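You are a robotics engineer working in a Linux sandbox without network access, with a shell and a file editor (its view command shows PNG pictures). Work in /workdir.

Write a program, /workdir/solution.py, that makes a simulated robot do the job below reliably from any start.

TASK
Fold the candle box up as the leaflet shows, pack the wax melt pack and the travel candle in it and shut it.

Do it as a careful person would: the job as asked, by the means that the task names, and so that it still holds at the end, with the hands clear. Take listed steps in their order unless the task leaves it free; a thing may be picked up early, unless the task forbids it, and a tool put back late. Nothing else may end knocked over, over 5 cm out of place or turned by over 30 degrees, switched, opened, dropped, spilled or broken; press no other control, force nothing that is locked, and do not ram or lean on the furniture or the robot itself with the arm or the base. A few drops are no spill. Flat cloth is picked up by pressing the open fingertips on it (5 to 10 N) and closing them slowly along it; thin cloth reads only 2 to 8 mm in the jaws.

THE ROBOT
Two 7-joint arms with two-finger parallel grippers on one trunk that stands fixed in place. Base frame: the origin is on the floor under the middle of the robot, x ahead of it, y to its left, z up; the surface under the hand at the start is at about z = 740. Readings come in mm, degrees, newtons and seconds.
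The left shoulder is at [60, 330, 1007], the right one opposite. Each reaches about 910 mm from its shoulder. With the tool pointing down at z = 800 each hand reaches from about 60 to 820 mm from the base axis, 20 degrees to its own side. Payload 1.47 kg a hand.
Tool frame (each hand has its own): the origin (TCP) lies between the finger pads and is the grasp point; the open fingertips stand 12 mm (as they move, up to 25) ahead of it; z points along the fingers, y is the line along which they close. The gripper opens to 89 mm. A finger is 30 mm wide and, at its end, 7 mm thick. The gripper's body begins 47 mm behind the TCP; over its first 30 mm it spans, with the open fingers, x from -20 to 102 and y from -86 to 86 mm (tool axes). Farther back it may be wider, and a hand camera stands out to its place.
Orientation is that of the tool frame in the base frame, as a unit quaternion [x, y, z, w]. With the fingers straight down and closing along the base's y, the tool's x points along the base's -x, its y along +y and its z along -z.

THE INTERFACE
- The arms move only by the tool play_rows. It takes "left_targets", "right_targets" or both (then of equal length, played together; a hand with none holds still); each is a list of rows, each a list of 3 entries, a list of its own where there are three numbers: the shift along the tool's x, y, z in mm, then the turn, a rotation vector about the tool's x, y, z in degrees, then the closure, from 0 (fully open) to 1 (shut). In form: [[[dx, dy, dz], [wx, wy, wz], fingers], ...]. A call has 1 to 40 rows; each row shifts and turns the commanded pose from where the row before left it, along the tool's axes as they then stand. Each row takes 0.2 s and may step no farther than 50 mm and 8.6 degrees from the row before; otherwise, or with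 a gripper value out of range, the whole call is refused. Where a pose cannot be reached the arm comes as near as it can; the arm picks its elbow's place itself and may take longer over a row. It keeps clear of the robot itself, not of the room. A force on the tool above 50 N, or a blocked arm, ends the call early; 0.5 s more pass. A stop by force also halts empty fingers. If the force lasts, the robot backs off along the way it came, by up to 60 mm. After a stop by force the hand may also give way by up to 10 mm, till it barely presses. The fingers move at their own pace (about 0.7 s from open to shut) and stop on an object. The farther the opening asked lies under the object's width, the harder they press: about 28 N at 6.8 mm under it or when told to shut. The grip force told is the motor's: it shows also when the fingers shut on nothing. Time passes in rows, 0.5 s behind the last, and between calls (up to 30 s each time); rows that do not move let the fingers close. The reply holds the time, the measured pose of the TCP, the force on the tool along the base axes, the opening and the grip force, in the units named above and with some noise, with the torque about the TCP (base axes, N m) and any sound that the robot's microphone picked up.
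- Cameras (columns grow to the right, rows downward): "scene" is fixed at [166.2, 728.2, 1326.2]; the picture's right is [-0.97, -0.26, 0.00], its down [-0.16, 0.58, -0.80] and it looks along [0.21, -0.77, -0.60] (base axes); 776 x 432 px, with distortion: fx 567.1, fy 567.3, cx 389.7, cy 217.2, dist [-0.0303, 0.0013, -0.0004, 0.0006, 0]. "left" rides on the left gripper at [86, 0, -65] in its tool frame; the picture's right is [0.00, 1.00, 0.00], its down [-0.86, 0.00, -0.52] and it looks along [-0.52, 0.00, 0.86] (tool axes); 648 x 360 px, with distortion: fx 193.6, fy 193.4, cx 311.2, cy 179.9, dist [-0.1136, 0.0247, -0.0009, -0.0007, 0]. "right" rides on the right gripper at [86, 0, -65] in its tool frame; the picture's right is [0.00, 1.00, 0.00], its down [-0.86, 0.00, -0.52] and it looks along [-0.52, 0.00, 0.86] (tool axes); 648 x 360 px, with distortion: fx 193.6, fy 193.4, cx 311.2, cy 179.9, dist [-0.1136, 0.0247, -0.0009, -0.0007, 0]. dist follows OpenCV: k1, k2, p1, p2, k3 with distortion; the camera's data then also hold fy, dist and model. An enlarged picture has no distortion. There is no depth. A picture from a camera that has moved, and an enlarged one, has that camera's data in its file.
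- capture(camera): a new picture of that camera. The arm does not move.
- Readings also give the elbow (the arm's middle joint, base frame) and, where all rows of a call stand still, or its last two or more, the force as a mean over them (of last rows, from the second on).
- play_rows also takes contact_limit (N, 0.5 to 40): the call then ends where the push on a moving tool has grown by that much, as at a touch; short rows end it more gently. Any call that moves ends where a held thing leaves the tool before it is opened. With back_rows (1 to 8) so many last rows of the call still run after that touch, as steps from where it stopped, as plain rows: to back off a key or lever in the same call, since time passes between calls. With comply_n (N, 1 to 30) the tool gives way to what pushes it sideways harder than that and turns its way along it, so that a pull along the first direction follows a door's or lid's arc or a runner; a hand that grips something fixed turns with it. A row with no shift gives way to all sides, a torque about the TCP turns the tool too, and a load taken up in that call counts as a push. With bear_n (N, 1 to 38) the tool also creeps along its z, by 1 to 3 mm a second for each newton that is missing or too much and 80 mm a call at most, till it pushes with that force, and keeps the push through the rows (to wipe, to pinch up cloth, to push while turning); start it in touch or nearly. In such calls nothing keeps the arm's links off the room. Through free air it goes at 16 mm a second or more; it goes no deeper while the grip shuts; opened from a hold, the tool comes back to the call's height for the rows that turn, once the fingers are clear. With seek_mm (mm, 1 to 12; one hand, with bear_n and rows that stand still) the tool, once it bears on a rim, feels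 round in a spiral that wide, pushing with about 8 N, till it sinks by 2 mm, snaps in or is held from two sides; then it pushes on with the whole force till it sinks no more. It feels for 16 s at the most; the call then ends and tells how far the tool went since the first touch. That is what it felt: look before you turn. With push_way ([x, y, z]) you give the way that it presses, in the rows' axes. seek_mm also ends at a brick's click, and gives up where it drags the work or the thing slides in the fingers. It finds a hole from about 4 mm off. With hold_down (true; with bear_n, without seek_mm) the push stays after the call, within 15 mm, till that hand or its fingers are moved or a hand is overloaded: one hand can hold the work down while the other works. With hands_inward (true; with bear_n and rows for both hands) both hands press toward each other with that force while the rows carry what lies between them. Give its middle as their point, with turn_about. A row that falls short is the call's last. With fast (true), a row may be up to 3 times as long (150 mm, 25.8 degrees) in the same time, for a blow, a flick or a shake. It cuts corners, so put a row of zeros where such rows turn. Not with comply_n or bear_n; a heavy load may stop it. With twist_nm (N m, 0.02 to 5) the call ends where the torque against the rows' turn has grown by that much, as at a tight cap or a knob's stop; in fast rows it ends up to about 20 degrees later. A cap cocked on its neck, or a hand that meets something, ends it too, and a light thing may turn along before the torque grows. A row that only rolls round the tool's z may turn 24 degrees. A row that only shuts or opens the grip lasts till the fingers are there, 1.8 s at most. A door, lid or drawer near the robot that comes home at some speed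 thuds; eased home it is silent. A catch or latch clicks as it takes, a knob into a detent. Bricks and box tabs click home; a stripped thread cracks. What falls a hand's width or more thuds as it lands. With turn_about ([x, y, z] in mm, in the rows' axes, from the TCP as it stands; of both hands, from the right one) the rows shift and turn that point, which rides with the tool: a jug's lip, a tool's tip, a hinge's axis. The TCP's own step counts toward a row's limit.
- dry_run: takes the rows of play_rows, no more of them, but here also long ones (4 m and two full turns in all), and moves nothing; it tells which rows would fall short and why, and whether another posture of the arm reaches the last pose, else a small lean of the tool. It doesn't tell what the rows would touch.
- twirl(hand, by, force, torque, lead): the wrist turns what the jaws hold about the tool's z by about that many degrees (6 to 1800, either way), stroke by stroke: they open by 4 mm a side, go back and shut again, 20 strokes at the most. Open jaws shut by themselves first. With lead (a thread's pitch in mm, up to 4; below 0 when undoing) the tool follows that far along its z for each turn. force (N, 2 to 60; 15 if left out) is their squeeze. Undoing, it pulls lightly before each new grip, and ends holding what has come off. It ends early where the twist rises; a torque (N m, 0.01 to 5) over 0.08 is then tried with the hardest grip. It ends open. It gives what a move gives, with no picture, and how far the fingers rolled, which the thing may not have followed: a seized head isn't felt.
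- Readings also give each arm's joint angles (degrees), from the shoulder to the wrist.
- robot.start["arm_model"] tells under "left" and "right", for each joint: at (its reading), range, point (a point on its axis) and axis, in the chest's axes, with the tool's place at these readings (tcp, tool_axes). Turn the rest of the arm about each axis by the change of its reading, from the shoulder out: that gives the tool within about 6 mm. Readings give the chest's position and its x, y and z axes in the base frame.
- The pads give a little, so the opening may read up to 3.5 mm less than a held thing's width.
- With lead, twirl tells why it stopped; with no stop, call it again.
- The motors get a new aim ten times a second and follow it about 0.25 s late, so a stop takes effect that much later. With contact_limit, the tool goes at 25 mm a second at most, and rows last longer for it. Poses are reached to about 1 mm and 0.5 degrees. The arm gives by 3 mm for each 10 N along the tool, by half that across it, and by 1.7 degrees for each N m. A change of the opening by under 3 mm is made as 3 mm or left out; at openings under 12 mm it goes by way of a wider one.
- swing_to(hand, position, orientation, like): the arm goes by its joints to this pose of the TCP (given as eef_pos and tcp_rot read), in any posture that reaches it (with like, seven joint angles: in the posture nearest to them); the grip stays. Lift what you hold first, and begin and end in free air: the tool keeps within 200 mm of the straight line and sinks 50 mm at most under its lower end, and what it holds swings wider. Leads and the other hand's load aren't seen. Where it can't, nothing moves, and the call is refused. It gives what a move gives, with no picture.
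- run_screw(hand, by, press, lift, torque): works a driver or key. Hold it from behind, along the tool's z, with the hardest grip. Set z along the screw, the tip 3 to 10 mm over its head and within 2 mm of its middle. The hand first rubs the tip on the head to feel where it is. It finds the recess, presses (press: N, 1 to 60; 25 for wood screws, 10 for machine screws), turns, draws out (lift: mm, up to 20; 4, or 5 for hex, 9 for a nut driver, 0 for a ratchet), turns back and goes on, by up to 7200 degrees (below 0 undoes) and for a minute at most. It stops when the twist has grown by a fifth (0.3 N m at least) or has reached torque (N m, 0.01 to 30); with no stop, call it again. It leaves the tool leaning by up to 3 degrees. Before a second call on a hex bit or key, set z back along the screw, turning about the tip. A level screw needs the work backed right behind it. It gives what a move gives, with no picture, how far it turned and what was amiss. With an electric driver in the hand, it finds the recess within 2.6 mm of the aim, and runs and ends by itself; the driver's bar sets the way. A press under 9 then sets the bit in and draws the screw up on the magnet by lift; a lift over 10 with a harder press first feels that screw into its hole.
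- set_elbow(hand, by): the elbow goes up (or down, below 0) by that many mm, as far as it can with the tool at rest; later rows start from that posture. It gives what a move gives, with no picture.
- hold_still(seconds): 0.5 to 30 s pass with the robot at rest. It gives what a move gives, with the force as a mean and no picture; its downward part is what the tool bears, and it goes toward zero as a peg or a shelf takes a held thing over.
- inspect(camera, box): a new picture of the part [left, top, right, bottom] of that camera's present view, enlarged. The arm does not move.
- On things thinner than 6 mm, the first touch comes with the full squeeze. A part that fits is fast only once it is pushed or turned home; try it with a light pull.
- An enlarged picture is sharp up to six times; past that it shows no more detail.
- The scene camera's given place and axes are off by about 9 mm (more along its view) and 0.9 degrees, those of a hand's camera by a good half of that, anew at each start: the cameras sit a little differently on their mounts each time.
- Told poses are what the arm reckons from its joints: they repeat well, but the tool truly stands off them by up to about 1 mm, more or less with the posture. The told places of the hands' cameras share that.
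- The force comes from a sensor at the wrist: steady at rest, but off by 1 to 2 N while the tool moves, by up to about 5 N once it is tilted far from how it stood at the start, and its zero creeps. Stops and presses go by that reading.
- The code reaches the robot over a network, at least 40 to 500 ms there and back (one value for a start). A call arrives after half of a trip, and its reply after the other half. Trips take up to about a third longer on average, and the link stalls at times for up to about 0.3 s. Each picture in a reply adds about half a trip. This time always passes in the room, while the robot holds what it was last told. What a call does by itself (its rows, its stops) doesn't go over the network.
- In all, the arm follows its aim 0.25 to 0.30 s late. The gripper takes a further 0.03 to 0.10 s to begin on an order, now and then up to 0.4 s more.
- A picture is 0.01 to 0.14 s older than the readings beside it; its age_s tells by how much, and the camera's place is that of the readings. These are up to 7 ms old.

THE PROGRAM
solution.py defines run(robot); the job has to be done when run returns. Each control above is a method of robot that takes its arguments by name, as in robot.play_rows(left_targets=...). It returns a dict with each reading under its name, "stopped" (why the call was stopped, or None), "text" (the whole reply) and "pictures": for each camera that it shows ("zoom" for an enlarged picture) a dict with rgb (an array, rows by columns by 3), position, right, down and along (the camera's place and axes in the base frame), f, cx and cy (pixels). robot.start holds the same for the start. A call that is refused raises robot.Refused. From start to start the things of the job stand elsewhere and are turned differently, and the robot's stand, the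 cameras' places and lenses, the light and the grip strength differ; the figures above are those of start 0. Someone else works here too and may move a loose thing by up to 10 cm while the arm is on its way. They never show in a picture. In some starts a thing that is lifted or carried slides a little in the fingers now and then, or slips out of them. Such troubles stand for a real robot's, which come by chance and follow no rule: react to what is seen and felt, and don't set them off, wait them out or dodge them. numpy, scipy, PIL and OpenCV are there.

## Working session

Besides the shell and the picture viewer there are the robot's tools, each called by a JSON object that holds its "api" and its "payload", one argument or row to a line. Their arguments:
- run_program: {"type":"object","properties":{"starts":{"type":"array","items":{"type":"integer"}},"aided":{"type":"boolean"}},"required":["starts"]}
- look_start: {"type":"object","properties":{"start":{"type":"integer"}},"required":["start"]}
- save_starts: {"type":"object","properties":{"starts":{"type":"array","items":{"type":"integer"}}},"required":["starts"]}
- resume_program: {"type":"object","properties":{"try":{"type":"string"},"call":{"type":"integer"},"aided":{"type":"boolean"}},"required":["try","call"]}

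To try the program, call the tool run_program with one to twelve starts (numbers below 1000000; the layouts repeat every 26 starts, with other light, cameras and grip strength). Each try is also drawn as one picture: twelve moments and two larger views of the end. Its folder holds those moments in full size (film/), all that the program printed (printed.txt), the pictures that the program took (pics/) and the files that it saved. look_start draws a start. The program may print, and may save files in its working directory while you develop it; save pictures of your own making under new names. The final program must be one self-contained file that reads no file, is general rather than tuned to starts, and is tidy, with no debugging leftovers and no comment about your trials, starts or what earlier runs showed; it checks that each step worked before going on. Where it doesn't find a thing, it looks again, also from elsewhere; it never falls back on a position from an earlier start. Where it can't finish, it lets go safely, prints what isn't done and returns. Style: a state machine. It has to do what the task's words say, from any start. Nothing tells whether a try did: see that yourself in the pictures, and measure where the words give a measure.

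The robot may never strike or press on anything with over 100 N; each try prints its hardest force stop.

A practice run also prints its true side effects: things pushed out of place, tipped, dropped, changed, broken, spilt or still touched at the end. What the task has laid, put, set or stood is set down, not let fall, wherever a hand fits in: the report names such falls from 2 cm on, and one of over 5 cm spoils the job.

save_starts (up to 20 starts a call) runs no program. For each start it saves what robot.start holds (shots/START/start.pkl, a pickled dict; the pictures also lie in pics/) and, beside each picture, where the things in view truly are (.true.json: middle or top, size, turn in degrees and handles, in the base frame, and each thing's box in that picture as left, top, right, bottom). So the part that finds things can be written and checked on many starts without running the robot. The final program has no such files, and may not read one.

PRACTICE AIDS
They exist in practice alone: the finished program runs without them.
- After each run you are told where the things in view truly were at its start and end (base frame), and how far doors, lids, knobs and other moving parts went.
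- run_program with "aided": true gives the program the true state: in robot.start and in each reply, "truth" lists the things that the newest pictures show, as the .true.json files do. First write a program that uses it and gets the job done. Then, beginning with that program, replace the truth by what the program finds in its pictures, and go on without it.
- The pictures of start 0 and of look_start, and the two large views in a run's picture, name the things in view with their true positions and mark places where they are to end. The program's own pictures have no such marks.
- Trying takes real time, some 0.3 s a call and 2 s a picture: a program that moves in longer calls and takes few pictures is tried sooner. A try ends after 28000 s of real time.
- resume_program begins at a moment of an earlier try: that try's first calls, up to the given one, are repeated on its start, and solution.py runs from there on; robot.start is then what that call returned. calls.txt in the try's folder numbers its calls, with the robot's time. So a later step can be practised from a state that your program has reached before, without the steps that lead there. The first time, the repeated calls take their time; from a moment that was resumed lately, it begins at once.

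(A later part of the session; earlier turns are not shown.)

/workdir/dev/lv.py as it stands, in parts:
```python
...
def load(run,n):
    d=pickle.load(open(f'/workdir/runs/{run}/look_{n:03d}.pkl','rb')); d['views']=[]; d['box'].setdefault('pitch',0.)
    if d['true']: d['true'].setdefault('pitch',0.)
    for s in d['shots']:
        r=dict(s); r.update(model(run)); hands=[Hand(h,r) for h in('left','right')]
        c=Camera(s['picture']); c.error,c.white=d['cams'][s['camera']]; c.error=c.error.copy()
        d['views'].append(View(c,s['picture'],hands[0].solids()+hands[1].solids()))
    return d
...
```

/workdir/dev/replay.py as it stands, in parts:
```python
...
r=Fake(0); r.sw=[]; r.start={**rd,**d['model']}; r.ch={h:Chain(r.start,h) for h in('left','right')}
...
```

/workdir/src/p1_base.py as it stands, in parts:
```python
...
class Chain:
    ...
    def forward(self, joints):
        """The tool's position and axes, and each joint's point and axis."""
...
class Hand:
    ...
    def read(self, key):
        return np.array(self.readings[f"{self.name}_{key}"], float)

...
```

```bash
cd /workdir; cat src/dev_tail.py; cat src/build.sh; cat src/fake.py; cat dev/brief.sh; cat dev/lv.py; cat dev/replay.py
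```

```text
# ============================================================================ DEV HARNESS
import pickle, time, os, traceback
np.set_printoptions(precision=1, suppress=True, linewidth=250)
SHORT = {'left side':'LS','right side':'RS','left front ear':'LFE','right front ear':'RFE','left back ear':'LBE','right back ear':'RBE','front wall':'FW','wall top':'WT','inner wall':'IW','back wall':'BW','lid':'LID','left lid wing':'LW','right lid wing':'RW','lid flap':'FL'}
def hinge_of(name, m):
    near, far = ('right', 'left') if m > 0 else ('left', 'right')
    n = name.replace(near, 'near').replace(far, 'far').replace(' side', '').replace('lid wing', 'wing').replace('lid flap', 'flap')
    return {'front wall': 'front', 'wall top': 'top', 'inner wall': 'inner', 'back wall': 'back'}.get(n, n)
class Dev(Job):
    TRUTH = False; STOP = None
    def __init__(s, robot):
        s.lines = []; s.n = 0; s.truth = {}; s.shown = {}; s.state = '-'; s.t0 = time.time(); s.shots = []; s.nlook = 0
        for t in robot.start.get('truth') or []: s.truth[t['name']] = t
        Job.__init__(s, robot)
    def log(s, *a):
        s.lines.append(re.sub(r'\. ', ' ', re.sub(r'\[ +', '[', re.sub(r' +', ' ', ' '.join(str(x) for x in a)))).replace('.]', ']'))
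        open('log.txt', 'w').write('\n'.join(s.lines) + '\n')
    def call(s, control, **k):
        s.n += 1
        q0 = s.readings.get(str(k.get('hand')) + '_joint angles')
        try: r = Job.call(s, control, **k)
        except Failed as e: s.log('#%d' % s.n, control, 'REFUSED', e); s.n -= 1; raise
        s.cur = {t['name']: t for t in r.get('truth') or []}; s.truth.update(s.cur)
        if control == 'capture':
            s.shots.append({a: b for a, b in s.readings.items() if a not in ('pictures', 'arm_model')} | {'picture': r['pictures'][k['camera']], 'camera': k['camera']})
            return r
        out = []
        for name, v in s.cur.items():
            if 'now' in v and name[11:] in SHORT:
                key = SHORT[name[11:]]
                if abs(v['now'] - s.shown.get(key, 0)) >= 1.5: out.append('%s=%.0f' % (key, v['now'])); s.shown[key] = v['now']
        fs = bs = ''
        for name in ('yellow t-shirt', 'towel', 'box leaflet', 'wax melt pack', 'travel candle'):
            if name in s.cur:
                c = vec(*s.cur[name]['centre'])
                if np.abs(c - s.shown.setdefault('_' + name, c)).max() > 3: out.append('%s%s' % (name[-6:], c.round().astype(int))); s.shown['_' + name] = c
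        if 'mirror' in s.box:
            b = s.cur.get('candle box')
            if b:
                v = np.r_[s.to_box(vec(*b['centre'])) - (0, 0, 1.3), (b['yaw'] - s.box['yaw'] + 180) % 360 - 180, b['tilt']]
                if np.abs(v).max() > 1.6: bs = 'box%s' % v.round().astype(int)
            for h in (s.front, s.rear):
                if np.linalg.norm(h.force) > 1.5: fs += ' %s%s@%s' % ('F' if h is s.front else 'K', s.push(h), s.tip(h).round().astype(int))
                if 1 < h.width < 12 or (h.width > 12 and h.read('gripper_force') > 3): fs += ' w%.1f' % h.width
        for h in s.hands:
            mg = np.minimum(h.joints - h.chain.low, h.chain.high - h.joints)
            if (mg.min() < 8 or abs(h.joints[5]) < 15) and (h.name + '_targets' in k): fs += ' %sq%s' % (h.name[0], h.joints.round().astype(int))
        extra = [l[:130] for l in r['text'].split('\n') if any(w in l for w in ('leant', 'sound', 'heard', 'click', 'short', 'stopped', 'itself'))]
        if control == 'swing_to' and r['stopped']: extra.append('%s -> %s at %s' % (q0, vec(*k['like']), r[k['hand'] + '_joint angles']))
        who = ''.join('F' if h is s.front else 'K' for h in s.hands if h.name + '_targets' in k or k.get('hand') == h.name)
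        what = {'play_rows': 'bear' if 'bear_n' in k else '', 'hold_still': 'wait', 'swing_to': 'swing'}[control]
        line = [f for f in traceback.extract_stack() if f.name in STATES or f.name in ('fold_side', 'fold_ears', 'pack', 'lift_far_edge', 'let_go')]
        s.log('#%d t%.0f' % (s.n, r['t']), 'L%d' % line[-1].lineno if line else '', who + what, fs, ' '.join(out), bs, '; '.join(extra))
        return r
    def true_box(s):
        t = s.truth; c = t.get('candle box')
        if not c: return None
        b = dict(s.box); m = b.get('mirror', 1)
        for name, v in t.items():
            if 'now' in v and name[11:] in SHORT: b[hinge_of(name[11:], m)] = v['now']
        yaw, o = c['yaw'], vec(*c['centre'][:2]); P, Q = [(0, 0)], [o]
        L = {'left side': (-69, 0), 'right side': (69, 0), 'front wall': (0, -64), 'back wall': (0, 64)}
        if abs(b['back']) < 4 and abs(b['lid']) < 4: L.update({'lid': (0, 103), 'lid flap': (0, 221)})
        for k, p in L.items():
            if 'candle box ' + k in s.fresh: P.append(p); Q.append(s.fresh['candle box ' + k]['pivot'][:2])
        b['rise'] = 0.
        if s.state == 'crease_near_side' and c['tilt'] > 0:
            b['rise'] = float(np.degrees(np.arcsin((c['centre'][2] - 741.3) / 69))); b['near'] = 0.
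        P, Q = np.array(P, float), np.array(Q, float); P[:, 0] = m * 69 + (P[:, 0] - m * 69) * cosd(b['rise'])
        if len(P) >= 4:
            H = (P - P.mean(0)).T @ (Q - Q.mean(0)); yaw = np.degrees(np.arctan2(H[0, 1] - H[1, 0], H[0, 0] + H[1, 1]))
        o = Q.mean(0) - turn(UP, yaw)[:2, :2] @ P.mean(0)
        b.update(x=o[0], y=o[1], yaw=yaw); return b
    def look(s, *hands):
        s.shots = []; before = dict(s.box); views = Job.look(s, *hands); s.fresh = {}
        for shot in s.shots: s.fresh.update({t['name']: t for t in shot.get('truth') or []})
        s.nlook += 1
        pickle.dump(dict(shots=s.shots, state=s.state, box=before, loose=getattr(s, 'loose', None), forms=list(getattr(s, 'forms', ())), true=s.true_box(), truth=s.truth, call=s.n,
                         cams={h.name: (c.error.copy(), c.white) for h, c in s.cameras.items()}), open('look_%03d.pkl' % s.nlook, 'wb'))
        return views
    def compare(s, tag, keys=()):
        t = s.true_box()
        if t is None: return s.log(tag, vec(s.box['x'], s.box['y'], s.box['yaw']), {k: round(s.box[k]) for k in keys})
        d = box_axes(s.box).T @ (s.box['x'] - t['x'], s.box['y'] - t['y'], 0)
        s.log(tag, vec(d[0], d[1], (s.box['yaw'] - t['yaw'] + 180) % 360 - 180), ' '.join('%s %.0f/%.0f' % (k, s.box[k], t[k]) for k in keys))
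    def locate(s, *forms, **loose):
        s.loose = loose; s.forms = forms
        if not s.TRUTH:
            try: views = Job.locate(s, *forms, **loose)
            except Failed: s.log('  loc%d %.2f' % (s.nlook, np.divide(*s.last.agreement.sum(0)))); raise
            finally: s.loose = None
            s.compare('  loc%d %.2f' % (s.nlook, np.divide(*s.last.agreement.sum(0))), [*loose, *(k for k in ('near wing', 'flap', 'inner') if forms and k in forms[0])]); return views
        prior = dict(s.box); s.step_back, keep = (lambda: (_ for _ in ()).throw(Failed('unsure'))), s.step_back
        got = []; s.look = lambda *h: got.append(Dev.look(s, *h)) or got[-1]
        try: Job.locate(s, *forms, **loose); s.compare('  shadow%d' % s.nlook, loose)
        except Failed: s.log('  shadow%d unsure' % s.nlook)
        del s.look, s.step_back; s.loose = None
        t = s.true_box(); s.box = prior; s.box.update({k: t[k] for k in ('x', 'y', 'yaw', *loose, *(forms[0] if forms else ()))})
        return got[-1]
    def calibrate(s, views):
        ok = Job.calibrate(s, views); s.compare('calib %s' % ok); s.log(*(c.error for c in s.cameras.values()))
        tp = pickle.load(open('/workdir/dev/trueposes.pkl', 'rb')); s.layout = min(range(26), key=lambda n: np.linalg.norm(np.subtract(tp[n][0][:2], (s.box['x'], s.box['y']))) + abs((tp[n][1] - s.box['yaw'] + 180) % 360 - 180)); s.log('layout', s.layout); return ok
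    def seek(s, item, *hands):
        Job.seek(s, item, *hands); p = s.places[item.name]; t = s.truth.get(item.name)
        if t: s.log('  seek', item.name, vec(p['x'] - t['centre'][0], p['y'] - t['centre'][1], (p['yaw'] - t['yaw'] + 90) % 180 - 90))
    def save(s):
        pickle.dump(dict(box=s.box, items=s.places, packed=s.packed, edge=s.edge, snag=s.snag, cloths=s.cloths, region=s.region, room=s.right.chain.side_room, model={k: s.robot.start.get(k) for k in ('arm_model',)},
                         cams={h.name: (c.error, c.white) for h, c in s.cameras.items()}, joints={h.name: h.joints for h in s.hands}, aims={h.name: tuple(h.aim) for h in s.hands}, state=s.state, n=s.n, truth=s.truth, shown=s.shown), open('state_%03d.pkl' % s.n, 'wb'))
    def restore(s, d):
        s.box, s.edge, s.cloths, s.region, s.right.chain.side_room, s.n = d['box'], d['edge'], d.get('cloths') or (d['middle'] - 262, d['middle'] + 262), d['region'], d['room'], d['n']
        s.box.setdefault('pitch', 0.); s.snag = d.get('snag')
        s.places, s.packed = d['items'], d.get('packed', {'pack_candle': [WAX.name], 'tuck_wings': [WAX.name, CANDLE.name]}.get(d['state'], []))
        s.front, s.rear = s.hands[::s.box['mirror']]; s.truth = d['truth'] | s.truth; s.shown = d['shown']; s.saved = d['cams']
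        for h in s.hands: h.aim = Way(*d['aims'][h.name])
    def view(s, hand, picture):
        if hand not in s.cameras and hasattr(s, 'saved'):
            c = s.cameras[hand] = Camera(picture); c.error, c.white = s.saved[hand.name]
        return Job.view(s, hand, picture)
STATES = [k for k, f in vars(Job).items() if callable(f) and f.__code__.co_argcount == 1 and k not in ('run', 'packing_step', 'free_place', 'in_the_way')]
def wrap(name):
    def f(s):
        if s.STOP == name: s.log('STOP'); s.state = name; s.save(); return 'done'
        s.state = name; s.log('==', name, '#%d t%.0f real%.0f' % (s.n, s.readings['t'], time.time() - s.t0), '' if s.snag is None else s.snag); s.save()
        fault = CONFIG.get('inject', {}).get(getattr(s, 'layout', None))
        if fault == 'flap_out' and name == 'tuck_flap' and not hasattr(s, 'faulted'):
            s.faulted = True; at = lambda z: s.way((0, -33, z), tool(180), 0); s.script = []
            s.move(s.front, at(130), at(95)); s.move(s.front, at(52), step=4); s.wait(5); s.rise(130, s.front); return 'check_lid'
        try: return getattr(Job, name)(s)
        except Failed as e: s.log('FAILED', e); raise
    return f
for _k in STATES: setattr(Dev, _k, wrap(_k))
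def run(robot):
    Dev.TRUTH, Dev.STOP, Dev.TRIES = CONFIG.get('truth', False), CONFIG.get('stop'), CONFIG.get('tries', 3)
    state = 'survey'
    if 'resume' in CONFIG:
        d = pickle.load(open(CONFIG['resume'], 'rb')); robot.start.update(d['model']); state = CONFIG.get('state', d['state'])
    s = Dev(robot); s.log('wall clock', time.strftime('%H:%M:%S', time.gmtime()))
    if 'resume' in CONFIG: s.restore(d)
    try: s.run(state)
    except Exception: s.log(traceback.format_exc()); raise
    finally: s.log('end real%.0f' % (time.time() - s.t0), time.strftime('%H:%M:%S', time.gmtime()), 'edge', s.edge, s.cloths, {k: round(v) for k, v in s.shown.items() if k[0] != '_'})
#!/bin/sh
# build.sh final | build.sh "truth=True, stop='x'"
cd /workdir/src
cat p1_base.py p2_vision.py p3_job.py > ../solution.py
if [ "$1" != final ]; then cat dev_tail.py >> ../solution.py; echo "CONFIG = dict($1)" >> ../solution.py; fi
python -m py_compile ../solution.py
"kinematic-only robot: checks reach, strain and code paths for the layouts"
import sys,pickle,json,glob,os
os.makedirs('/tmp/fake',exist_ok=True); os.chdir('/tmp/fake')
exec(open('/workdir/src/p1_base.py').read()+open('/workdir/src/p2_vision.py').read()+open('/workdir/src/p3_job.py').read())
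import traceback
OFF=len((open('/workdir/src/p1_base.py').read()+open('/workdir/src/p2_vision.py').read()).split('\n'))-1
np.set_printoptions(precision=0,suppress=True,linewidth=200)
tp=pickle.load(open('/workdir/dev/trueposes.pkl','rb'))
EDGE=[200,250,250,300,300,250,300,200,300,250,200,250,200,250,300,300,350,350,250,200,300,300,300,250,350,250]
class Fake:
    class Refused(Exception): pass
    def __init__(s,n):
        s.start=pickle.load(open(f'/workdir/shots/{n}/start.pkl','rb')); s.ch={h:Chain(s.start,h) for h in('left','right')}
        s.q={h:np.array(s.start[h+'_joint angles']) for h in s.ch}; s.w={h:88.8 for h in s.ch}; s.t=0; s.cmd={h:s.ch[h].forward(s.q[h])[:2] for h in s.ch}; s.rec=[]; s.bad=[]
    def reply(s,text=''):
        r=dict(stopped=None,text=text+'click',t=s.t)
        for h in s.ch:
            p,R,_,_=s.ch[h].forward(s.q[h]); r[h+'_eef_pos']=p; r[h+'_tcp_rot']=Rotation.from_matrix(R).as_quat(); r[h+'_joint angles']=s.q[h]; r[h+'_grip_width']=s.w[h]; r[h+'_contact_force']=[0,0,0]
        return r
    def where(s):
        st=traceback.extract_stack(); f=[f for f in st if f.name in ST][-1]; g=[f for f in st if f.name in ST or f.name in ('fold_side','fold_ears','pack','lift_far_edge')][-1]; return f.name,g.lineno-OFF
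    def play_rows(s,**k):
        w=s.where(); n=max(len(k.get(h+'_targets',[])) for h in s.ch); assert n<=40
        for i in range(n):
            for h in s.ch:
                if h+'_targets' not in k: continue
                d,r,g=k[h+'_targets'][i]
                assert np.linalg.norm(d)<=50 and (np.linalg.norm(r)<=8.6 or np.linalg.norm(r[:2])<.02 and np.linalg.norm(d)<.02),(d,r)
                p,R=s.cmd[h]; s.cmd[h]=(p+R@d,R@Rotation.from_rotvec(r,degrees=True).as_matrix()); s.w[h]=88.8*(1-g)
                q=s.ch[h].solve(Way(*s.cmd[h],0),s.q[h])
                if q is None: s.bad.append((*w,h))
                else: s.q[h]=q
            s.rec.append((*w,s.q['left'].copy(),s.q['right'].copy(),s.w['left'],s.w['right']))
        s.t+=.2*n+.8; return s.reply()
    def hold_still(s,seconds): s.t+=seconds+.3; return s.reply()
    def swing_to(s,hand,position,orientation,like):
        w=s.where(); q0=s.q[hand]
        for t in np.linspace(0,1,12)[1:]:
            s.q[hand]=q0+t*(np.array(like)-q0); s.rec.append((w[0],-w[1],s.q['left'].copy(),s.q['right'].copy(),s.w['left'],s.w['right']))
        s.q[hand]=np.array(like); s.cmd[hand]=(np.array(position),Rotation.from_quat(orientation).as_matrix()); s.t+=7; s.sw.append([f for f in traceback.extract_stack() if f.name in ST][-1].name+hand[0].upper()); return s.reply()
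ST=[k for k,f in vars(Job).items() if callable(f) and f.__code__.co_argcount==1 and k not in('packing_step','free_place','in_the_way')]
import time
class J(Job):
    TRIES=2
    def __getattribute__(s,k): return (lambda:'done') if k==os.environ.get('STOP') else object.__getattribute__(s,k)
    def locate(s,*f,**k):
        if f:
            s.nc=getattr(s,'nc',0)+1; s.box.update([WALL_LOCKED,FLAP_OUTSIDE,WINGS_IN,{**FLAP_IN,'lid':85},{**FLAP_IN,'lid':92}][s.nc-1])
        return []
    def check_packed(s,*a): pass
    def look_for_snag(s): s.snag=None
    def look(s,*h): return []
    def require(s,*a): pass
    def push(s,h): return vec(0,0,-50)
    def feel(s,hand,way_at,depth,*a): s.move(hand,way_at(depth)); return depth
    def seek(s,*a): pass
    def survey(s):
        c,yaw=tp[s.n]; s.box.update(x=c[0],y=c[1],yaw=yaw); m=s.box['mirror']=1 if cosd(yaw)<0 else -1
        for sw in(175,270): s.spread_hands(c[0],c[1],sw)
        s.front,s.rear=s.hands[::m]; T={}
        for f in glob.glob(f'/workdir/shots/{s.n}/pics/*.true.json'):
            j=json.load(open(f))
            for t in (j if isinstance(j,list) else j.get('things',j.get('truth',[]))): T[t['name']]=t
        ry={0:86,17:86,22:86,11:36,20:36,9:T['wax melt pack']['centre'][1]+160}.get(s.n) or T['yellow t-shirt']['centre'][1]-350; mid=ry-24
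        s.right.chain.side_room=s.robot.ch['right'].side_room=510-mid; s.edge=EDGE[s.n]; s.middle=mid; s.cloths=(mid-262,mid+262)
        for it in(WAX,CANDLE): t=T[it.name]; s.places[it.name]=dict(x=t['centre'][0],y=t['centre'][1],z=740,yaw=t['yaw'])
        SN={2:(-35,211),25:(-69,211),4:(37,229),15:(55,-145),5:(-45,-145),3:(0,-140)}
        if s.n in SN: s.snag=s.to_base((*SN[s.n],0))
        elif s.n in(1,12,23): s.snag=vec(s.edge+136,mid+286,740)
        f=os.environ.get('FROM')
        if f:
            s.box.update(s.work_place(400,90,112),near=77,far=77); s.robot.rec.clear()
            if f.startswith(('pack','tuck')): s.box.update(s.work_place(440,130,95),back=46,flap=54,**WALL_LOCKED,**{'near wing':48,'far wing':48}); s.nc=1
            if f.startswith('tuck'): s.packed=[WAX.name,CANDLE.name]; s.box.update(s.free_place())
            if f=='crease_lid': s.nc=1
        return f or 'crease_near_side'
    def make_room(s):
        b=dict(s.box); r=Job.make_room(s)
        if s.unpacked(): print('room',s.n,len(s.packed),round(s.box['x']-b['x']),round(s.box['y']-b['y']))
        return r
    def take_course(s,hand,way,courses):
        if os.environ.get('V'): print(s.robot.where() if 0 else [f.lineno-OFF for f in traceback.extract_stack() if f.name in ST or f.name in('fold_side','fold_ears','pack')][-1],hand.name,way.position,*['\n    %.0f %s'%(c.cost,c.swing and c.swing.posture) for c in courses[:int(os.environ['V'])]])
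        Job.take_course(s,hand,way,courses)
def find_item(*a,**k): return None
Hand.width=property(lambda s: float(s.read('grip_width'))+(4 if 45<s.read('grip_width')<51 else 0))
for n in map(int,sys.argv[1:]):
    r=Fake(n); r.sw=[]; j=J(r); j.n=n; j.run()
    pickle.dump(dict(rec=r.rec,bad=r.bad,sw=r.sw,t=r.t,middle=j.middle,mirror=j.box['mirror']),open(f'/tmp/fake/rec{n}.pkl','wb'))
# brief.sh RUN : states, failures, ends
for d in /workdir/runs/$1_*; do echo "$(basename $d): $(grep -E '^==|FAILED|^end|Error|wall clock' $d/log.txt | sed -E 's/^== //; s/ t[0-9]+ real[0-9]+//; s/^end (real[0-9]+).*/\1/; s/fold_//; s/crease_/c_/; s/_side//' | tr '\n' ' ' | cut -c1-${2:-900})"; done
"load look pickles: from lv import *; L=load(run,n)"
import pickle,glob,os,sys,time
exec(open('/workdir/src/p1_base.py').read()+open('/workdir/src/p2_vision.py').read()+open('/workdir/src/p3_job.py').read())
np.set_printoptions(precision=1,suppress=True,linewidth=200)
_m={}
def model(run):
    if run not in _m: _m[run]=pickle.load(open(sorted(glob.glob(f'/workdir/runs/{run}/state_*.pkl'))[0],'rb'))['model']
    return _m[run]
def load(run,n):
    d=pickle.load(open(f'/workdir/runs/{run}/look_{n:03d}.pkl','rb')); d['views']=[]; d['box'].setdefault('pitch',0.)
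    if d['true']: d['true'].setdefault('pitch',0.)
    for s in d['shots']:
        r=dict(s); r.update(model(run)); hands=[Hand(h,r) for h in('left','right')]
        c=Camera(s['picture']); c.error,c.white=d['cams'][s['camera']]; c.error=c.error.copy()
        d['views'].append(View(c,s['picture'],hands[0].solids()+hands[1].solids()))
    return d
def show(view,solids=None,extra=None,crop=True,scale=1.6):
    im=np.clip(view.rgb*190,0,255).astype(np.uint8)[...,::-1].copy(); im[~view.seen]=(im[~view.seen]*.5).astype(np.uint8)+np.uint8([40,0,0])
    im=cv2.resize(im,None,fx=scale,fy=scale,interpolation=cv2.INTER_CUBIC)
    if solids is not None:
        rows=view.outline(solids)
        if len(rows):
            px=view.trace(np.vstack(solids),rows); off,tell=view.edges(px,rows[:,3:],3)
            for p,o,t in zip(px,off,tell): cv2.circle(im,tuple(((p+.5)*scale-.5).round().astype(int)),1,(0,200,0) if t and abs(o)<1.8 else (0,0,255) if t else (255,128,0),-1)
    for s in extra or []: cv2.polylines(im,[cv2.convexHull(((view.project(s)+.5)*scale).astype(np.int32))],True,(255,0,255),1)
    if crop and solids is not None:
        c=np.clip(view.project(np.vstack(solids)),0,CANVAS); c=(c.min(0)+c.max(0))/2*scale; w,h=640,440
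        x=int(np.clip(c[0]-w/2,0,im.shape[1]-w)); y=int(np.clip(c[1]-h/2,0,im.shape[0]-h)); im=im[y:y+h,x:x+w]
    return im
def sheet(ims,cols=2,name='/tmp/sheet.png'):
    ims=list(ims)+[np.zeros_like(ims[0])]*(-len(ims)%cols)
    cv2.imwrite(name,np.vstack([np.hstack(ims[i:i+cols]) for i in range(0,len(ims),cols)]))
"replay.py RUN_startS STATE_N [V]: plans a state offline from the joints of the last look before it"
import sys,os,glob,pickle
RUN,sn=sys.argv[1],int(sys.argv[2]); V=int(sys.argv[3]) if len(sys.argv)>3 else 4; sys.argv=sys.argv[:1]
exec(open('/workdir/src/fake.py').read())
D='/workdir/runs/'+RUN; d=pickle.load(open(f'{D}/state_{sn:03d}.pkl','rb'))
looks=[pickle.load(open(f,'rb')) for f in sorted(glob.glob(D+'/look_*.pkl'))]; L=[l for l in looks if l['call']<=sn][-1]; rd=L['shots'][-1]
r=Fake(0); r.sw=[]; r.start={**rd,**d['model']}; r.ch={h:Chain(r.start,h) for h in('left','right')}
for h in r.ch:
    r.q[h]=np.array(d['joints'][h] if 'joints' in d else rd[h+'_joint angles'])
    if 'joints' not in d:
        p,R,_,_=r.ch[h].forward(r.q[h]); r.q[h]=r.ch[h].follow(r.q[h],[Way(p,R,0),Way(*d['aims'][h])])[0][-1]
    r.cmd[h]=r.ch[h].forward(r.q[h])[:2]
r.start.update(r.reply())
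j=J(r); j.box,j.edge,j.cloths,j.region,j.right.chain.side_room=d['box'],d['edge'],d['cloths'],d['region'],d['room']; j.front,j.rear=j.hands[::j.box['mirror']]
j.places=d['items']; j.packed=d.get('packed',[]); j.snag=d.get('snag')
print('look call',L['call'],'room',d['room'],r.q)
sw=r.swing_to
def swing_to(hand,position,orientation,like):
    ch=r.ch[hand]; print('SWING',hand,r.q[hand],'->',np.array(like))
    for t in np.linspace(0,1,9):
        q=r.q[hand]+t*(np.array(like)-r.q[hand]); p,_,P,A=ch.forward(q); print('    ',q,'tcp',p,'elbow',P[3],'bend',ch.skeleton(P,A)[2],'wrist',P[5],'measure %.0f'%(-P[3,1]+85*abs(A[3,1])+55))
    return sw(hand,position,orientation,like)
r.swing_to=swing_to; os.environ['V']=str(V)
Rehearsal(j).plan(d['state']); getattr(j,d['state'])()
```

```bash
cd /workdir; sh dev/brief.sh 063 600; echo; grep -n -A45 '== pack_candle' runs/063_start35/log.txt | head -70
```

```text
063_start27: wall clock 12:57:51 survey #0  c_near #8  near #28  c_far #45  far #67  front_ears #84  back_ears #108  front_wall #128  check_front_wall #168  c_lid #175  make_room #211  pack_wax #219  pack_candle #241  FAILED the box was not to be made out pack_candle #270  FAILED the box was not to be made out real1523 
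063_start32: wall clock 12:57:51 survey #0  c_near #8  near #32  c_far #51  far #75  front_ears #92  back_ears #114  front_wall #134  check_front_wall #172  c_lid #179  pack_wax #213  pack_candle #235  FAILED a pose was out of reach pack_candle #244  FAILED a pose was out of reach real1294 
063_start35: wall clock 12:58:08 survey #0  c_near #8  near #30  c_far #47  far #69  front_ears #86  back_ears #109  front_wall #129  check_front_wall #166  c_lid #173  make_room #209  pack_wax #217  pack_candle #239  FAILED the box was not to be made out pack_candle #268  FAILED the box was not to be made out real1297 
063_start36: wall clock 12:58:24 survey #0  c_near #8  near #31  c_far #50  far #72  front_ears #89  back_ears #113  front_wall #135  check_front_wall #176  c_lid #183  make_room #219  pack_wax #227  pack_candle #251  FAILED the box was not to be made out pack_candle #280  FAILED the box was not to be made out real1418 
063_start37: wall clock 12:58:05 survey #0  c_near #8  near #30  c_far #49  far #73  front_ears #90  back_ears #112  front_wall #132  check_front_wall #168  c_lid #175  make_room #209  pack_wax #217  pack_candle #239  FAILED a pose was out of reach pack_candle #248  FAILED a pose was out of reach real1118 
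063_start38: wall clock 12:58:24 survey #0  c_near #10 [338.4 341.6 740 ] near #37 [338.4 341.6 740 ] free_blank #54 [338.4 341.6 740 ] c_far #80 [338.4 341.6 740 ] far #102 [338.4 341.6 740 ] front_ears #119 [338.4 341.6 740 ] back_ears #141 [338.4 341.6 740 ] front_wall #161 [338.4 341.6 740 ] check_front_wall #201 [338.4 341.6 740 ] c_lid #208 [338.4 341.6 740 ] make_room #242 [338.4 341.6 740 ] pack_wax #250 [338.4 341.6 740 ] pack_candle #272 [338.4 341.6 740 ] FAILED the box was not to be made out pack_candle #301 [338.4 341.6 740 ] FAILED the box was not to be made out real2331 
063_start39: wall clock 12:57:51 survey #0  c_near #8  near #32  c_far #49  FAILED the right hand's fingers are 0.0 mm apart, not 2.6 c_far #76  far #97  front_ears #114  back_ears #136  front_wall #156  check_front_wall #196  c_lid #203  pack_wax #237  pack_candle #259  FAILED the box was not to be made out pack_candle #286  FAILED the box was not to be made out real1323 
063_start40: wall clock 12:57:50 survey #0  c_near #8  near #32  c_far #49  far #71  front_ears #88  back_ears #112  front_wall #132  check_front_wall #171  c_lid #178  pack_wax #214  FAILED the wax melt pack has moved pack_wax #231  pack_candle #253  tuck_wings #277  check_lid #305  tuck_flap #311  check_lid #324  press_lid #328  check_lid #334  real1696 
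063_start44: wall clock 12:58:07 survey #0  c_near #8  near #31  c_far #48  far #70  front_ears #87  back_ears #109  front_wall #129  check_front_wall #166  c_lid #173  FAILED stopped in row 13 (right hand): the arm was blocked (forearm on something outside); the commanded pose is now the measured one c_lid #198  FAILED the right hand's fingers are 0.0 mm apart, not 2.6 real1539 
063_start45: wall clock 12:58:06 survey #0  c_near #8  near #31  c_far #48  far #70  front_ears #87  back_ears #111  front_wall #131  check_front_wall #168  c_lid #175  pack_wax #209  FAILED the wax melt pack is not in the box pack_wax #236  FAILED stopped in row 6 (right hand): the arm was blocked (forearm on something outside); the commanded pose is now the measured one real1163 
063_start48: wall clock 12:58:22 survey #0  c_near #8  near #32  c_far #51  far #74  front_ears #91  back_ears #115  front_wall #135  check_front_wall #172  c_lid #179  pack_wax #215  pack_candle #237  FAILED a pose was out of reach pack_candle #248  FAILED a pose was out of reach real1204 
063_start50: wall clock 12:58:22 survey #0  c_near #8  near #32  c_far #51  far #74  front_ears #91  back_ears #113  front_wall #135  check_front_wall #173  c_lid #178  make_room #216  pack_wax #224  pack_candle #246  make_room #271  tuck_wings #279  check_lid #307  tuck_flap #311  check_lid #324  press_lid #328  check_lid #334  real1477 

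226:== pack_candle #239 t491 real1188 
227-#240 t494 L1558 K 
228-#241 t496 L1559 F 
229-#242 t498 L1559 Fswing 
230-#243 t500 L1559 F 
231- loc32 0.80 [-1.9 -0.1 -0.1] 
232- seek travel candle [2 0.2 65 ]
233-#247 t503 L1570 F box[2 0 0 0 0] 
234- seek travel candle [1.1 -0.9 65 ]
235-#249 t504 L1570 F box[2 0 0 0 0] 
236- seek travel candle [1.5 0 65 ]
237-#251 t505 L1570 F box[2 0 0 0 0] 
238-#252 t507 L1571 F box[2 0 0 0 0] 
239-#253 t509 L1573 F w53.7 box[2 0 0 0 0] 
240-#254 t511 L1574 F w53.7 candle[579 110 802] box[2 0 0 0 0] 
241-#257 t513 L1577 K w53.7 box[2 0 0 0 0] 
242-#260 t515 L1577 K w53.7 box[2 0 0 0 0] 
243-#263 t517 L1577 K w53.7 box[2 0 0 0 0] 
244- loc38 0.88
245-FAILED the box was not to be made out
246-#264 t520 L1031 F w53.7 candle[579 109 754] box[2 0 0 0 0] stopped in row 14 (left hand): the force on the tool changed by as much as was asked; the commanded pose now lies on the row's lin
247-#265 t522 L1034 F box[2 0 0 0 0] 
248-#266 t524 L1035 F box[2 0 0 0 0] 
249-#267 t525 L1036 F box[2 0 0 0 0] 
250-#268 t526 L1036 K box[2 0 0 0 0] 
251:== pack_candle #268 t526 real1248 
252-#269 t528 L1558 K box[2 0 0 0 0] 
253-#270 t529 L1559 F box[2 0 0 0 0] 
254- loc39 0.80 [-2.3 0.1 -0.1] 
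255- seek travel candle [1.2 -0.2 64 ]
256-#274 t532 L1570 F box[2 0 0 0 0] 
257- seek travel candle [0.8 0.5 64 ]
258-#276 t533 L1570 F box[2 0 0 0 0] 
259- seek travel candle [1.1 0.1 64 ]
260-#278 t534 L1570 F box[2 0 0 0 0] 
261-#279 t536 L1571 F box[2 0 0 0 0] 
262-#280 t538 L1573 F w53.7 box[2 0 0 0 0] 
263-#281 t540 L1574 F w53.7 candle[580 109 802] box[2 0 0 0 0] 
264-#284 t541 L1577 K w53.7 box[2 0 0 0 0] 
265-#287 t543 L1577 K w53.7 box[2 0 0 0 0] 
266-#290 t545 L1577 K w53.7 box[2 0 0 0 0] 
267- loc45 0.88
268-FAILED the box was not to be made out
269-#291 t548 L1031 F w53.7 candle[580 109 754] box[2 0 0 0 0] stopped in row 14 (left hand): the force on the tool changed by as much as was asked; the commanded pose now lies on the row's lin
270-#292 t550 L1034 F box[2 0 0 0 0] 
271-#293 t551 L1035 F box[2 0 0 0 0] 
272-#294 t553 L1036 F box[2 0 0 0 0] 
273-#295 t554 L1036 K box[2 0 0 0 0] 
274-end real1297 13:19:45 edge 252.0 (np.float64(-316.0), np.float64(236.0)) {'RS': 90, 'LS': 88, 'BW': 46, 'FW': 89, 'LW': 47, 'LID': 0, 'RFE': 89, 'LFE': 89, 'RBE': 84, 'LBE': 83, 'IW': 101, 'WT': 77, 'RW': 48, 'FL': 55}
```

```bash
cd /workdir; grep -n -A32 '== crease_lid' runs/063_start44/log.txt | head -60; grep -n -B14 -A5 '^#239' runs/063_start45/log.txt; cat runs/063_start44/calls.txt | sed -n 190,196p | cut -c1-400
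```

```text
163:== crease_lid #173 t384 real959 
164-#174 t388 L1430 K towel[423 -259 757] box[2 -1 0 0 0] 
165-#175 t389 L1431 F box[2 -1 0 0 0] 
166- loc23 0.87 [-1.8 1.7 -0.2] 
167-#178 t392 L1433 F box[2 -2 0 0 0] 
168-#179 t394 L1434 F w9.6 box[2 0 1 0 0] 
169-#180 t398 L1438 F F[1.7 -0.4 0.7]@[19 -72 14] w9.6 IW=99 BW=-5 LID=-4 box[1 -18 46 0 45] 
170-#181 t400 L1440 K w9.6 box[1 -19 46 0 44] 
171-#182 t403 L1440 Kswing F[1.7 0.5 0.4]@[20 -73 14] w9.6 box[1 -19 46 0 44] 
172-#183 t405 L1440 K F[1.6 0.5 0.4]@[20 -73 14] w9.6 box[1 -19 46 0 44] 
173-#184 t406 L1441 K F[1.5 0.5 0.3]@[20 -73 14] w9.6 box[1 -19 45 0 44] 
174-#185 t408 L1441 K F[1.8 0.4 0.3]@[19 -72 14] w9.6 w2.9 FL=0 LID=-0 towel[414 -143 832] box[1 -19 46 0 45] 
175-#186 t412 L1443 FK F[-0.7 3.5 -1.5]@[20 -63 16] w9.6 K[-0.6 -4.4 0 ]@[-87 44 132] w3.1 WT=81 LID=2 RBE=90 BW=91 box[1 -2 7 1 6] 
176-#187 t418 L1444 wait F[-0.8 3.5 -1.9]@[20 -63 16] w9.6 K[-0.3 -4.1 -0.1]@[-87 44 131] w3.1 box[1 -2 7 1 6] 
177-#188 t420 L1445 FK w9.6 w2.9 LID=-1 RBE=85 towel[411 -94 828] box[1 -4 23 0 20] 
178-#189 t424 L1453 K w9.6 w3.1 LW=95 LID=2 box[1 -4 23 0 20] 
179-#190 t428 L1455 K w9.6 RBE=83 LW=48 LBE=83 BW=38 box[1 -4 22 0 20] 
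180-#191 t431 L1449 K w9.6 box[1 -4 22 0 20] 
181-#192 t433 L1449 Kswing w9.6 LID=-1 box[2 -4 22 0 20] 
182-#193 t434 L1449 K w9.6 box[1 -4 22 0 20] 
183-#194 t439 L1450 K w9.6 box[1 -4 22 0 19] the right forearm leant on something, up to 59 N; stopped in row 13 (right hand): the arm was blocked (forearm on something outside); the commanded pose is now the measured one
184-FAILED stopped in row 13 (right hand): the arm was blocked (forearm on something outside); the commanded pose is now the measured one
185-#195 t440 L1034 F WT=79 BW=33 box[2 -8 1 0 0] 
186-#196 t442 L1035 F box[2 -9 1 0 1] 
187-#197 t444 L1036 F LID=-3 box[2 -9 1 0 1] 
188-#198 t445 L1036 K box[2 -9 1 0 1] 
189:== crease_lid #198 t445 real1238 
190-#199 t447 L1430 K box[2 -9 1 0 1] 
191-#200 t453 L1430 Kswing box[2 -9 1 0 1] 
192-#201 t456 L1430 K box[2 -9 1 0 1] 
193-#202 t457 L1431 F box[2 -9 1 0 1] 
194- loc24 0.91 [-1.9 1.6 -0 ] back 31/33 far wing 48/48
195-#205 t460 L1433 F box[2 -2 1 0 1] 
196-#206 t462 L1434 F w9.6 IW=102 box[2 0 1 0 0] 
197-#207 t466 L1438 F w9.6 box[2 -10 33 0 29] 
198-#208 t471 L1440 K w9.6 box[2 -10 33 0 29] 
199-#209 t473 L1441 K w9.6 box[2 -10 33 0 29] 
200-#210 t474 L1441 K w9.6 w2.9 box[2 -9 33 0 29] 
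201-#211 t479 L1443 FK F[-1.4 3.5 0 ]@[20 -63 15] w9.6 K[1.7 -3.7 -0.9]@[-79 28 130] w3.1 LID=2 RBE=90 BW=91 box[1 -2 7 1 5] 
202-#212 t484 L1444 wait F[-1.6 3.5 -0.1]@[20 -63 15] w9.6 K[0.9 -3.5 -0.9]@[-79 28 130] w3.1 box[1 -2 7 1 5] 
203-#213 t486 L1445 FK w9.6 w2.9 RBE=85 LBE=85 box[2 -5 24 0 19] 
204-#214 t490 L1453 K w9.6 w3.1 LW=95 LID=4 box[1 -5 24 0 19] 
205-#215 t495 L1455 K w9.6 RBE=83 LW=50 LBE=83 BW=38 box[2 -5 24 0 19] 
206-#216 t497 L1449 K w9.2 box[2 -5 24 0 19] 
207-#217 t499 L1449 Kswing w9.2 box[2 -5 24 0 19] 
208-#218 t500 L1449 K w9.2 box[2 -5 24 0 19] 
209-#219 t504 L1450 K w9.2 box[2 -5 24 0 20] the right forearm leant on something, up to 35 N
210-#220 t506 L1451 K F[2.2 3.2 0.1]@[20 -69 15] w10.3 K[-1.4 -4 -5 ]@[88 101 169] WT=76 IW=103 LID=-1 box[1 -7 18 0 16] the right forearm leant on something, up to 37 N
211-#221 t507 L1451 K F[2.1 2.6 0.2]@[20 -68 15] w13.2 K[-2.5 -2.5 -5.9]@[87 97 160] LID=2 RBE=86 BW=60 box[0 -8 11 1 9] 
212-FAILED the right hand's fingers are 0.0 mm apart, not 2.6
213-#222 t509 L1034 F WT=75 RBE=83 BW=36 box[0 -11 4 1 3] 
214-#223 t510 L1035 F LID=-1 box[0 -23 12 -1 10] 
215-#224 t512 L1036 F box[0 -23 12 -1 11] 
216-#225 t513 L1034 K box[0 -23 12 -1 11] 
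217-#226 t515 L1035 K box[0 -23 12 -1 11] 
218-#227 t516 L1036 K box[0 -23 12 -1 11] 
219-end real1539 13:23:46 edge 252.0 (np.float64(-236.0), np.float64(336.0)) {'RS': 90, 'LS': 88, 'BW': 36, 'FW': 89, 'RW': 3, 'LID': -1, 'LBE': 83, 'FL': 0, 'RFE': 89, 'LFE': 89, 'RBE': 83, 'IW': 103, 'WT': 75, 'LW': 50}
213-#226 t460 L1584 K w49.6 t pack[395 -2 755] stopped in row 13 (right hand): the force on the tool changed by as much as was asked; the commanded pose now lies on the row's li
214-#227 t462 L1588 K 
215-#228 t463 L1589 K 
216-#229 t464 L1590 K 
217-FAILED the wax melt pack is not in the box
218-#231 t465 L1034 F 
219-#232 t467 L1035 F 
220-#233 t468 L1036 F 
221-#234 t469 L1034 K 
222-#235 t470 L1035 K 
223-#236 t472 L1036 K 
224-== pack_wax #236 t472 real1151 
225-#237 t473 L1558 K 
226-#238 t476 L1558 Kswing 
227:#239 t478 L1558 K the right forearm leant on something, up to 36 N; stopped in row 6 (right hand): the arm was blocked (forearm on something outside); the commanded pose is now the measured one
228-FAILED stopped in row 6 (right hand): the arm was blocked (forearm on something outside); the commanded pose is now the measured one
229-#240 t479 L1036 F 
230-#241 t480 L1036 K 
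231-end real1163 13:17:29 edge 196.0 (np.float64(-268.0), np.float64(284.0)) {'RS': 90, 'LS': 89, 'BW': 46, 'FW': 89, 'RW': 48, 'LID': 1, 'LW': 46, 'RFE': 89, 'LFE': 89, 'RBE': 84, 'LBE': 84, 'IW': 96, 'WT': 81, 'FL': 54}
190 428.3 s play_rows
191 430.9 s play_rows
192 432.7 s swing_to
193 433.9 s play_rows
194 438.8 s play_rows
195 440.5 s play_rows
196 442.2 s play_rows
```

```bash
cd /workdir; cat > /tmp/w44.py <<'E'
import sys
sys.argv=['x','063_start44','173','3']
src=open('/workdir/dev/replay.py').read()
exec(src)
ch=r.ch['right']
def meas(q):
    p,R,P,A=ch.forward(q); return -P[3,1]+85*abs(A[3,1])+55,P[3],P[5],p
last=None
for w,l,ql,qr,_,_ in r.rec:
    if abs(l)!=last: print('line',l,qr,'%.0f'%meas(qr)[0],*meas(qr)[1:])
    last=abs(l)
print('actual',meas(np.array([13,-49,22,154,34,57,-163.])))
E
python /tmp/w44.py 2>&1 | tail -70
```

```text
look call 173 room 460.0 {'left': array([ 28., -14.,   2., 147.,   1.,  47.,  31.]), 'right': array([-42., -26.,  73., 130.,  28.,  60., 102.])}
561 right [ 397. -213. 1001.] 
    1 None
562 left [367. 107. 891.] 
    7 None
571 right [ 509. -148.  994.] 
    13 [ 11.   4.  -9. 107.  45.  84. -14.] 
    13 [ -0.   4.   2. 107.  45.  84. -13.] 
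    15 None
SWING right [-36. -34.  41. 124.  22.  84.  86.] -> [ 11.   4.  -9. 107.  45.  84. -14.]
     [-36. -34.  41. 124.  22.  84.  86.] tcp [ 397. -213. 1061.] elbow [ -27. -225. 1271.] bend [ -19. -196. 1343.] wrist [ 321. -210. 1308.] measure 358
     [-30. -30.  35. 121.  25.  84.  73.] tcp [ 406. -199. 1075.] elbow [ -18. -251. 1283.] bend [ -10. -229. 1357.] wrist [ 331. -232. 1320.] measure 387
     [-24. -25.  29. 119.  28.  84.  61.] tcp [ 416. -188. 1086.] elbow [  -4. -274. 1292.] bend [   5. -258. 1368.] wrist [ 345. -254. 1325.] measure 412
     [-18. -20.  22. 117.  31.  84.  48.] tcp [ 428. -179. 1092.] elbow [  14. -294. 1299.] bend [  25. -283. 1375.] wrist [ 364. -274. 1324.] measure 433
     [-13. -15.  16. 115.  34.  84.  36.] tcp [ 442. -172. 1094.] elbow [  35. -310. 1303.] bend [  49. -304. 1379.] wrist [ 386. -291. 1316.] measure 450
     [ -7. -11.  10. 113.  37.  84.  24.] tcp [ 458. -166. 1091.] elbow [  58. -321. 1304.] bend [  75. -318. 1380.] wrist [ 409. -304. 1304.] measure 461
     [ -1.  -6.   3. 111.  40.  84.  11.] tcp [ 475. -160. 1083.] elbow [  83. -327. 1304.] bend [ 103. -326. 1378.] wrist [ 433. -312. 1288.] measure 467
     [  5.  -1.  -3. 109.  42.  84.  -1.] tcp [ 492. -154. 1070.] elbow [ 107. -329. 1301.] bend [ 131. -328. 1374.] wrist [ 457. -316. 1268.] measure 469
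     [ 11.   4.  -9. 107.  45.  84. -14.] tcp [ 509. -148. 1054.] elbow [ 131. -325. 1296.] bend [ 159. -324. 1368.] wrist [ 479. -316. 1247.] measure 465
580 right [ 339.  -56. 1014.] 
    38 [-18. -37.  39. 124.  32.  84. -77.] 
    49 [-47. -13.  66. 106.  22.  78. -75.] 
    74 [-59. -22.  72. 105.  31.  82. -82.]
SWING right [ 26.  -5.   1. 106.   9.  74. -66.] -> [-18. -37.  39. 124.  32.  84. -77.]
     [ 26.  -5.   1. 106.   9.  74. -66.] tcp [ 468.  -86. 1074.] elbow [  85. -318. 1303.] bend [  98. -311. 1379.] wrist [ 398. -160. 1312.] measure 449
     [ 20.  -9.   6. 109.  12.  75. -67.] tcp [ 449.  -89. 1088.] elbow [  65. -323. 1304.] bend [  76. -316. 1381.] wrist [ 380. -170. 1323.] measure 455
     [ 15. -13.  10. 111.  15.  77. -68.] tcp [ 430.  -90. 1098.] elbow [  44. -325. 1304.] bend [  52. -317. 1381.] wrist [ 360. -176. 1332.] measure 457
     [ 10. -17.  15. 113.  18.  78. -70.] tcp [ 411.  -91. 1106.] elbow [  22. -323. 1302.] bend [  28. -314. 1379.] wrist [ 340. -178. 1338.] measure 455
     [  4. -21.  20. 115.  21.  79. -71.] tcp [ 393.  -90. 1109.] elbow [   1. -317. 1298.] bend [   5. -305. 1375.] wrist [ 321. -177. 1341.] measure 449
     [ -1. -25.  25. 118.  23.  80. -73.] tcp [ 376.  -89. 1107.] elbow [ -19. -307. 1293.] bend [ -17. -292. 1369.] wrist [ 303. -173. 1340.] measure 440
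     [ -7. -29.  29. 120.  26.  81. -74.] tcp [ 361.  -87. 1101.] elbow [ -37. -293. 1286.] bend [ -37. -274. 1361.] wrist [ 287. -166. 1336.] measure 426
     [-12. -33.  34. 122.  29.  83. -76.] tcp [ 348.  -86. 1090.] elbow [ -53. -276. 1277.] bend [ -54. -252. 1351.] wrist [ 274. -156. 1327.] measure 408
     [-18. -37.  39. 124.  32.  84. -77.] tcp [ 339.  -86. 1074.] elbow [ -65. -256. 1266.] bend [ -67. -226. 1338.] wrist [ 265. -146. 1314.] measure 387
line 561 [-38. -28.  63. 132.  28.  64.  98.] 347 [  -4. -221. 1276.] [ 322. -127. 1189.] [ 398. -114.  942.]
line 562 [-35. -34.  44. 133.  24.  75.  85.] 356 [ -29. -223. 1270.] [ 322. -209. 1248.] [ 397. -213. 1001.]
line 564 [-35. -34.  44. 133.  24.  75.  85.] 356 [ -29. -223. 1270.] [ 322. -209. 1248.] [ 397. -213. 1001.]
line 565 [-35. -34.  44. 133.  24.  75.  85.] 356 [ -29. -223. 1270.] [ 322. -209. 1248.] [ 397. -213. 1001.]
line 569 [-35. -34.  44. 133.  24.  75.  85.] 356 [ -29. -223. 1270.] [ 322. -209. 1248.] [ 397. -213. 1001.]
line 571 [-35. -35.  43. 128.  23.  80.  85.] 357 [ -29. -223. 1270.] [ 322. -209. 1278.] [ 397. -213. 1031.]
line 572 [ 12.   7.  -8. 115.  48.  75. -20.] 459 [ 146. -319. 1292.] [ 478. -296. 1179.] [ 505. -134.  980.]
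line 574 [ 15.  10.  -5. 120.  52.  66. -23.] 446 [ 158. -308. 1287.] [ 468. -252. 1130.] [494. -92. 929.]
line 576 [38. 24. -4. 95.  5. 71. 32.] 355 [ 193. -230. 1254.] [ 473.  -41. 1159.] [494. -12. 903.]
line 584 [ 26.  12.  -3. 112.  25.  61.   2.] 417 [ 160. -284. 1284.] [ 462. -156. 1160.] [494. -63. 921.]
line 586 [ 28.   4.   4. 120.  10.  51. -64.] 419 [ 124. -292. 1295.] [ 400. -117. 1166.] [468. -41. 929.]
line 580 [ 27.  -3.   2. 110.  10.  69. -65.] 443 [  91. -313. 1302.] [ 399. -146. 1281.] [ 468.  -71. 1044.]
line 581 [-18. -35.  47. 131.  35.  73. -75.] 378 [ -59. -252. 1269.] [ 265. -118. 1254.] [ 339.  -56. 1014.]
line 582 [  14.  -46.   24.  156.   36.   53. -163.] 477 [-119. -352. 1243.] [ 187. -188. 1190.] [301. -88. 981.]
line 584 [  13.  -34.   33.  158.   41.   38. -157.] 447 [ -72. -331. 1274.] [ 198. -157. 1132.] [313. -63. 921.]
line 586 [-16. -27.  55. 139.  36.  56. -74.] 379 [ -28. -260. 1282.] [ 265. -105. 1168.] [339. -41. 929.]
line 590 [-17. -33.  46. 130.  35.  73. -68.] 383 [ -52. -256. 1273.] [ 273. -124. 1254.] [ 344.  -60. 1014.]
line 591 [-37. -32.  52. 131.  48.  72.  -5.] 349 [ -19. -219. 1272.] [ 327. -173. 1232.] [403. -94. 998.]
line 593 [-38. -30.  57. 136.  50.  65.  -7.] 350 [  -8. -221. 1275.] [ 328. -170. 1186.] [403. -95. 951.]
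line 595 [-41. -25.  60. 144.  52.  56. -16.] 362 [  15. -231. 1284.] [ 330. -202. 1131.] [ 403. -137.  892.]
line 597 [-41. -25.  60. 144.  52.  56. -16.] 362 [  15. -231. 1284.] [ 330. -202. 1131.] [ 403. -137.  892.]
line 600 [-66. -49. 101. 128.  23.  63.  17.] 201 [  16. -102. 1193.] [ 330.  -41. 1049.] [ 403. -153.  828.]
line 602 [-51. -36.  76. 118.  22.  78.  15.] 293 [  -2. -173. 1252.] [ 330.  -60. 1224.] [ 403. -101.  980.]
actual (np.float64(480.71360412461894), array([-129., -354., 1236.]), array([ 184., -197., 1210.]), array([ 299.,  -96., 1002.]))
```

```bash
cd /workdir; for d in runs/05[4-9]_* runs/06*; do l=$(grep -m1 '^layout' $d/log.txt 2>/dev/null); e=$(grep '^end' $d/log.txt 2>/dev/null| grep -oE 'edge [0-9.]+ \(np[^{]*' | sed 's/np.float64//g'); [ -n "$e" ] && echo "$(basename $d) $l $e"; done; python - <<'E'
import json,glob
for n in (0,1,5,6,18,24,2,9):
    T={}
    for f in glob.glob(f'/workdir/shots/{n}/pics/*.true.json'):
        j=json.load(open(f))
        for t in (j if isinstance(j,list) else j.get('things',j.get('truth',[]))): T[t['name']]=t
    print(n,{k:{a:b for a,b in T[k].items() if a in('centre','size','yaw')} for k in T if k in('towel','yellow t-shirt','box leaflet')})
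print(list(T))
E
```

```text
062_start26 layout 0 edge 196.0 ((-216.0), (332.0)) 
062_start33 layout 7 edge 196.0 ((-216.0), (336.0)) 
062_start34 layout 8 edge 300.0 ((-356.0), (184.0)) 
062_start35 layout 9 edge 224.0 ((-316.0), (232.0)) 
062_start39 layout 13 edge 196.0 ((-220.0), (332.0)) 
062_start42 layout 16 edge 348.0 ((-268.0), (284.0)) 
062_start43 layout 17 edge 348.0 ((-216.0), (336.0)) 
062_start46 layout 20 edge 296.0 ((-264.0), (288.0)) 
063_start27 layout 1 edge 248.0 ((-216.0), (336.0)) 
063_start32 layout 6 edge 300.0 ((-364.0), (188.0)) 
063_start35 layout 9 edge 252.0 ((-316.0), (236.0)) 
063_start36 layout 10 edge 248.0 ((-216.0), (336.0)) 
063_start37 layout 11 edge 252.0 ((-256.0), (284.0)) 
063_start38 layout 12 edge 196.0 ((-220.0), (332.0)) 
063_start39 layout 13 edge 200.0 ((-220.0), (332.0)) 
063_start40 layout 14 edge 304.0 ((-216.0), (336.0)) 
063_start44 layout 18 edge 252.0 ((-236.0), (336.0)) 
063_start45 layout 19 edge 196.0 ((-268.0), (284.0)) 
063_start48 layout 22 edge 300.0 ((-220.0), (332.0)) 
063_start50 layout 24 edge 352.0 ((-220.0), (336.0)) 
0 {'box leaflet': {'centre': [688.0, 72.0, 873.0], 'size': [420.0, 193.0, 265.0], 'yaw': -91.0}}
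1 {'yellow t-shirt': {'centre': [390.0, 436.0, 768.0]}}
5 {'towel': {'centre': [419.0, -311.0, 759.0]}, 'yellow t-shirt': {'centre': [390.0, 386.0, 768.0]}}
6 {'yellow t-shirt': {'centre': [440.0, 286.0, 768.0]}}
18 {'yellow t-shirt': {'centre': [390.0, 436.0, 768.0]}, 'towel': {'centre': [419.0, -261.0, 759.0]}}
24 {'towel': {'centre': [519.0, -261.0, 759.0]}, 'yellow t-shirt': {'centre': [490.0, 436.0, 768.0]}}
2 {'yellow t-shirt': {'centre': [390.0, 336.0, 768.0]}}
9 {'towel': {'centre': [419.0, -361.0, 759.0]}, 'box leaflet': {'centre': [745.0, -69.0, 873.0], 'size': [420.0, 193.0, 265.0], 'yaw': -88.0}}
['candle box', 'wax melt pack', 'candle box inside', 'travel candle', 'candle box left lid wing', 'candle box left back ear', 'towel', 'candle box lid', 'candle box left side', 'candle box lid flap', 'candle box back wall', 'box leaflet', 'candle box inner wall', 'candle box wall top', 'candle box front wall', 'candle box right front ear']
```

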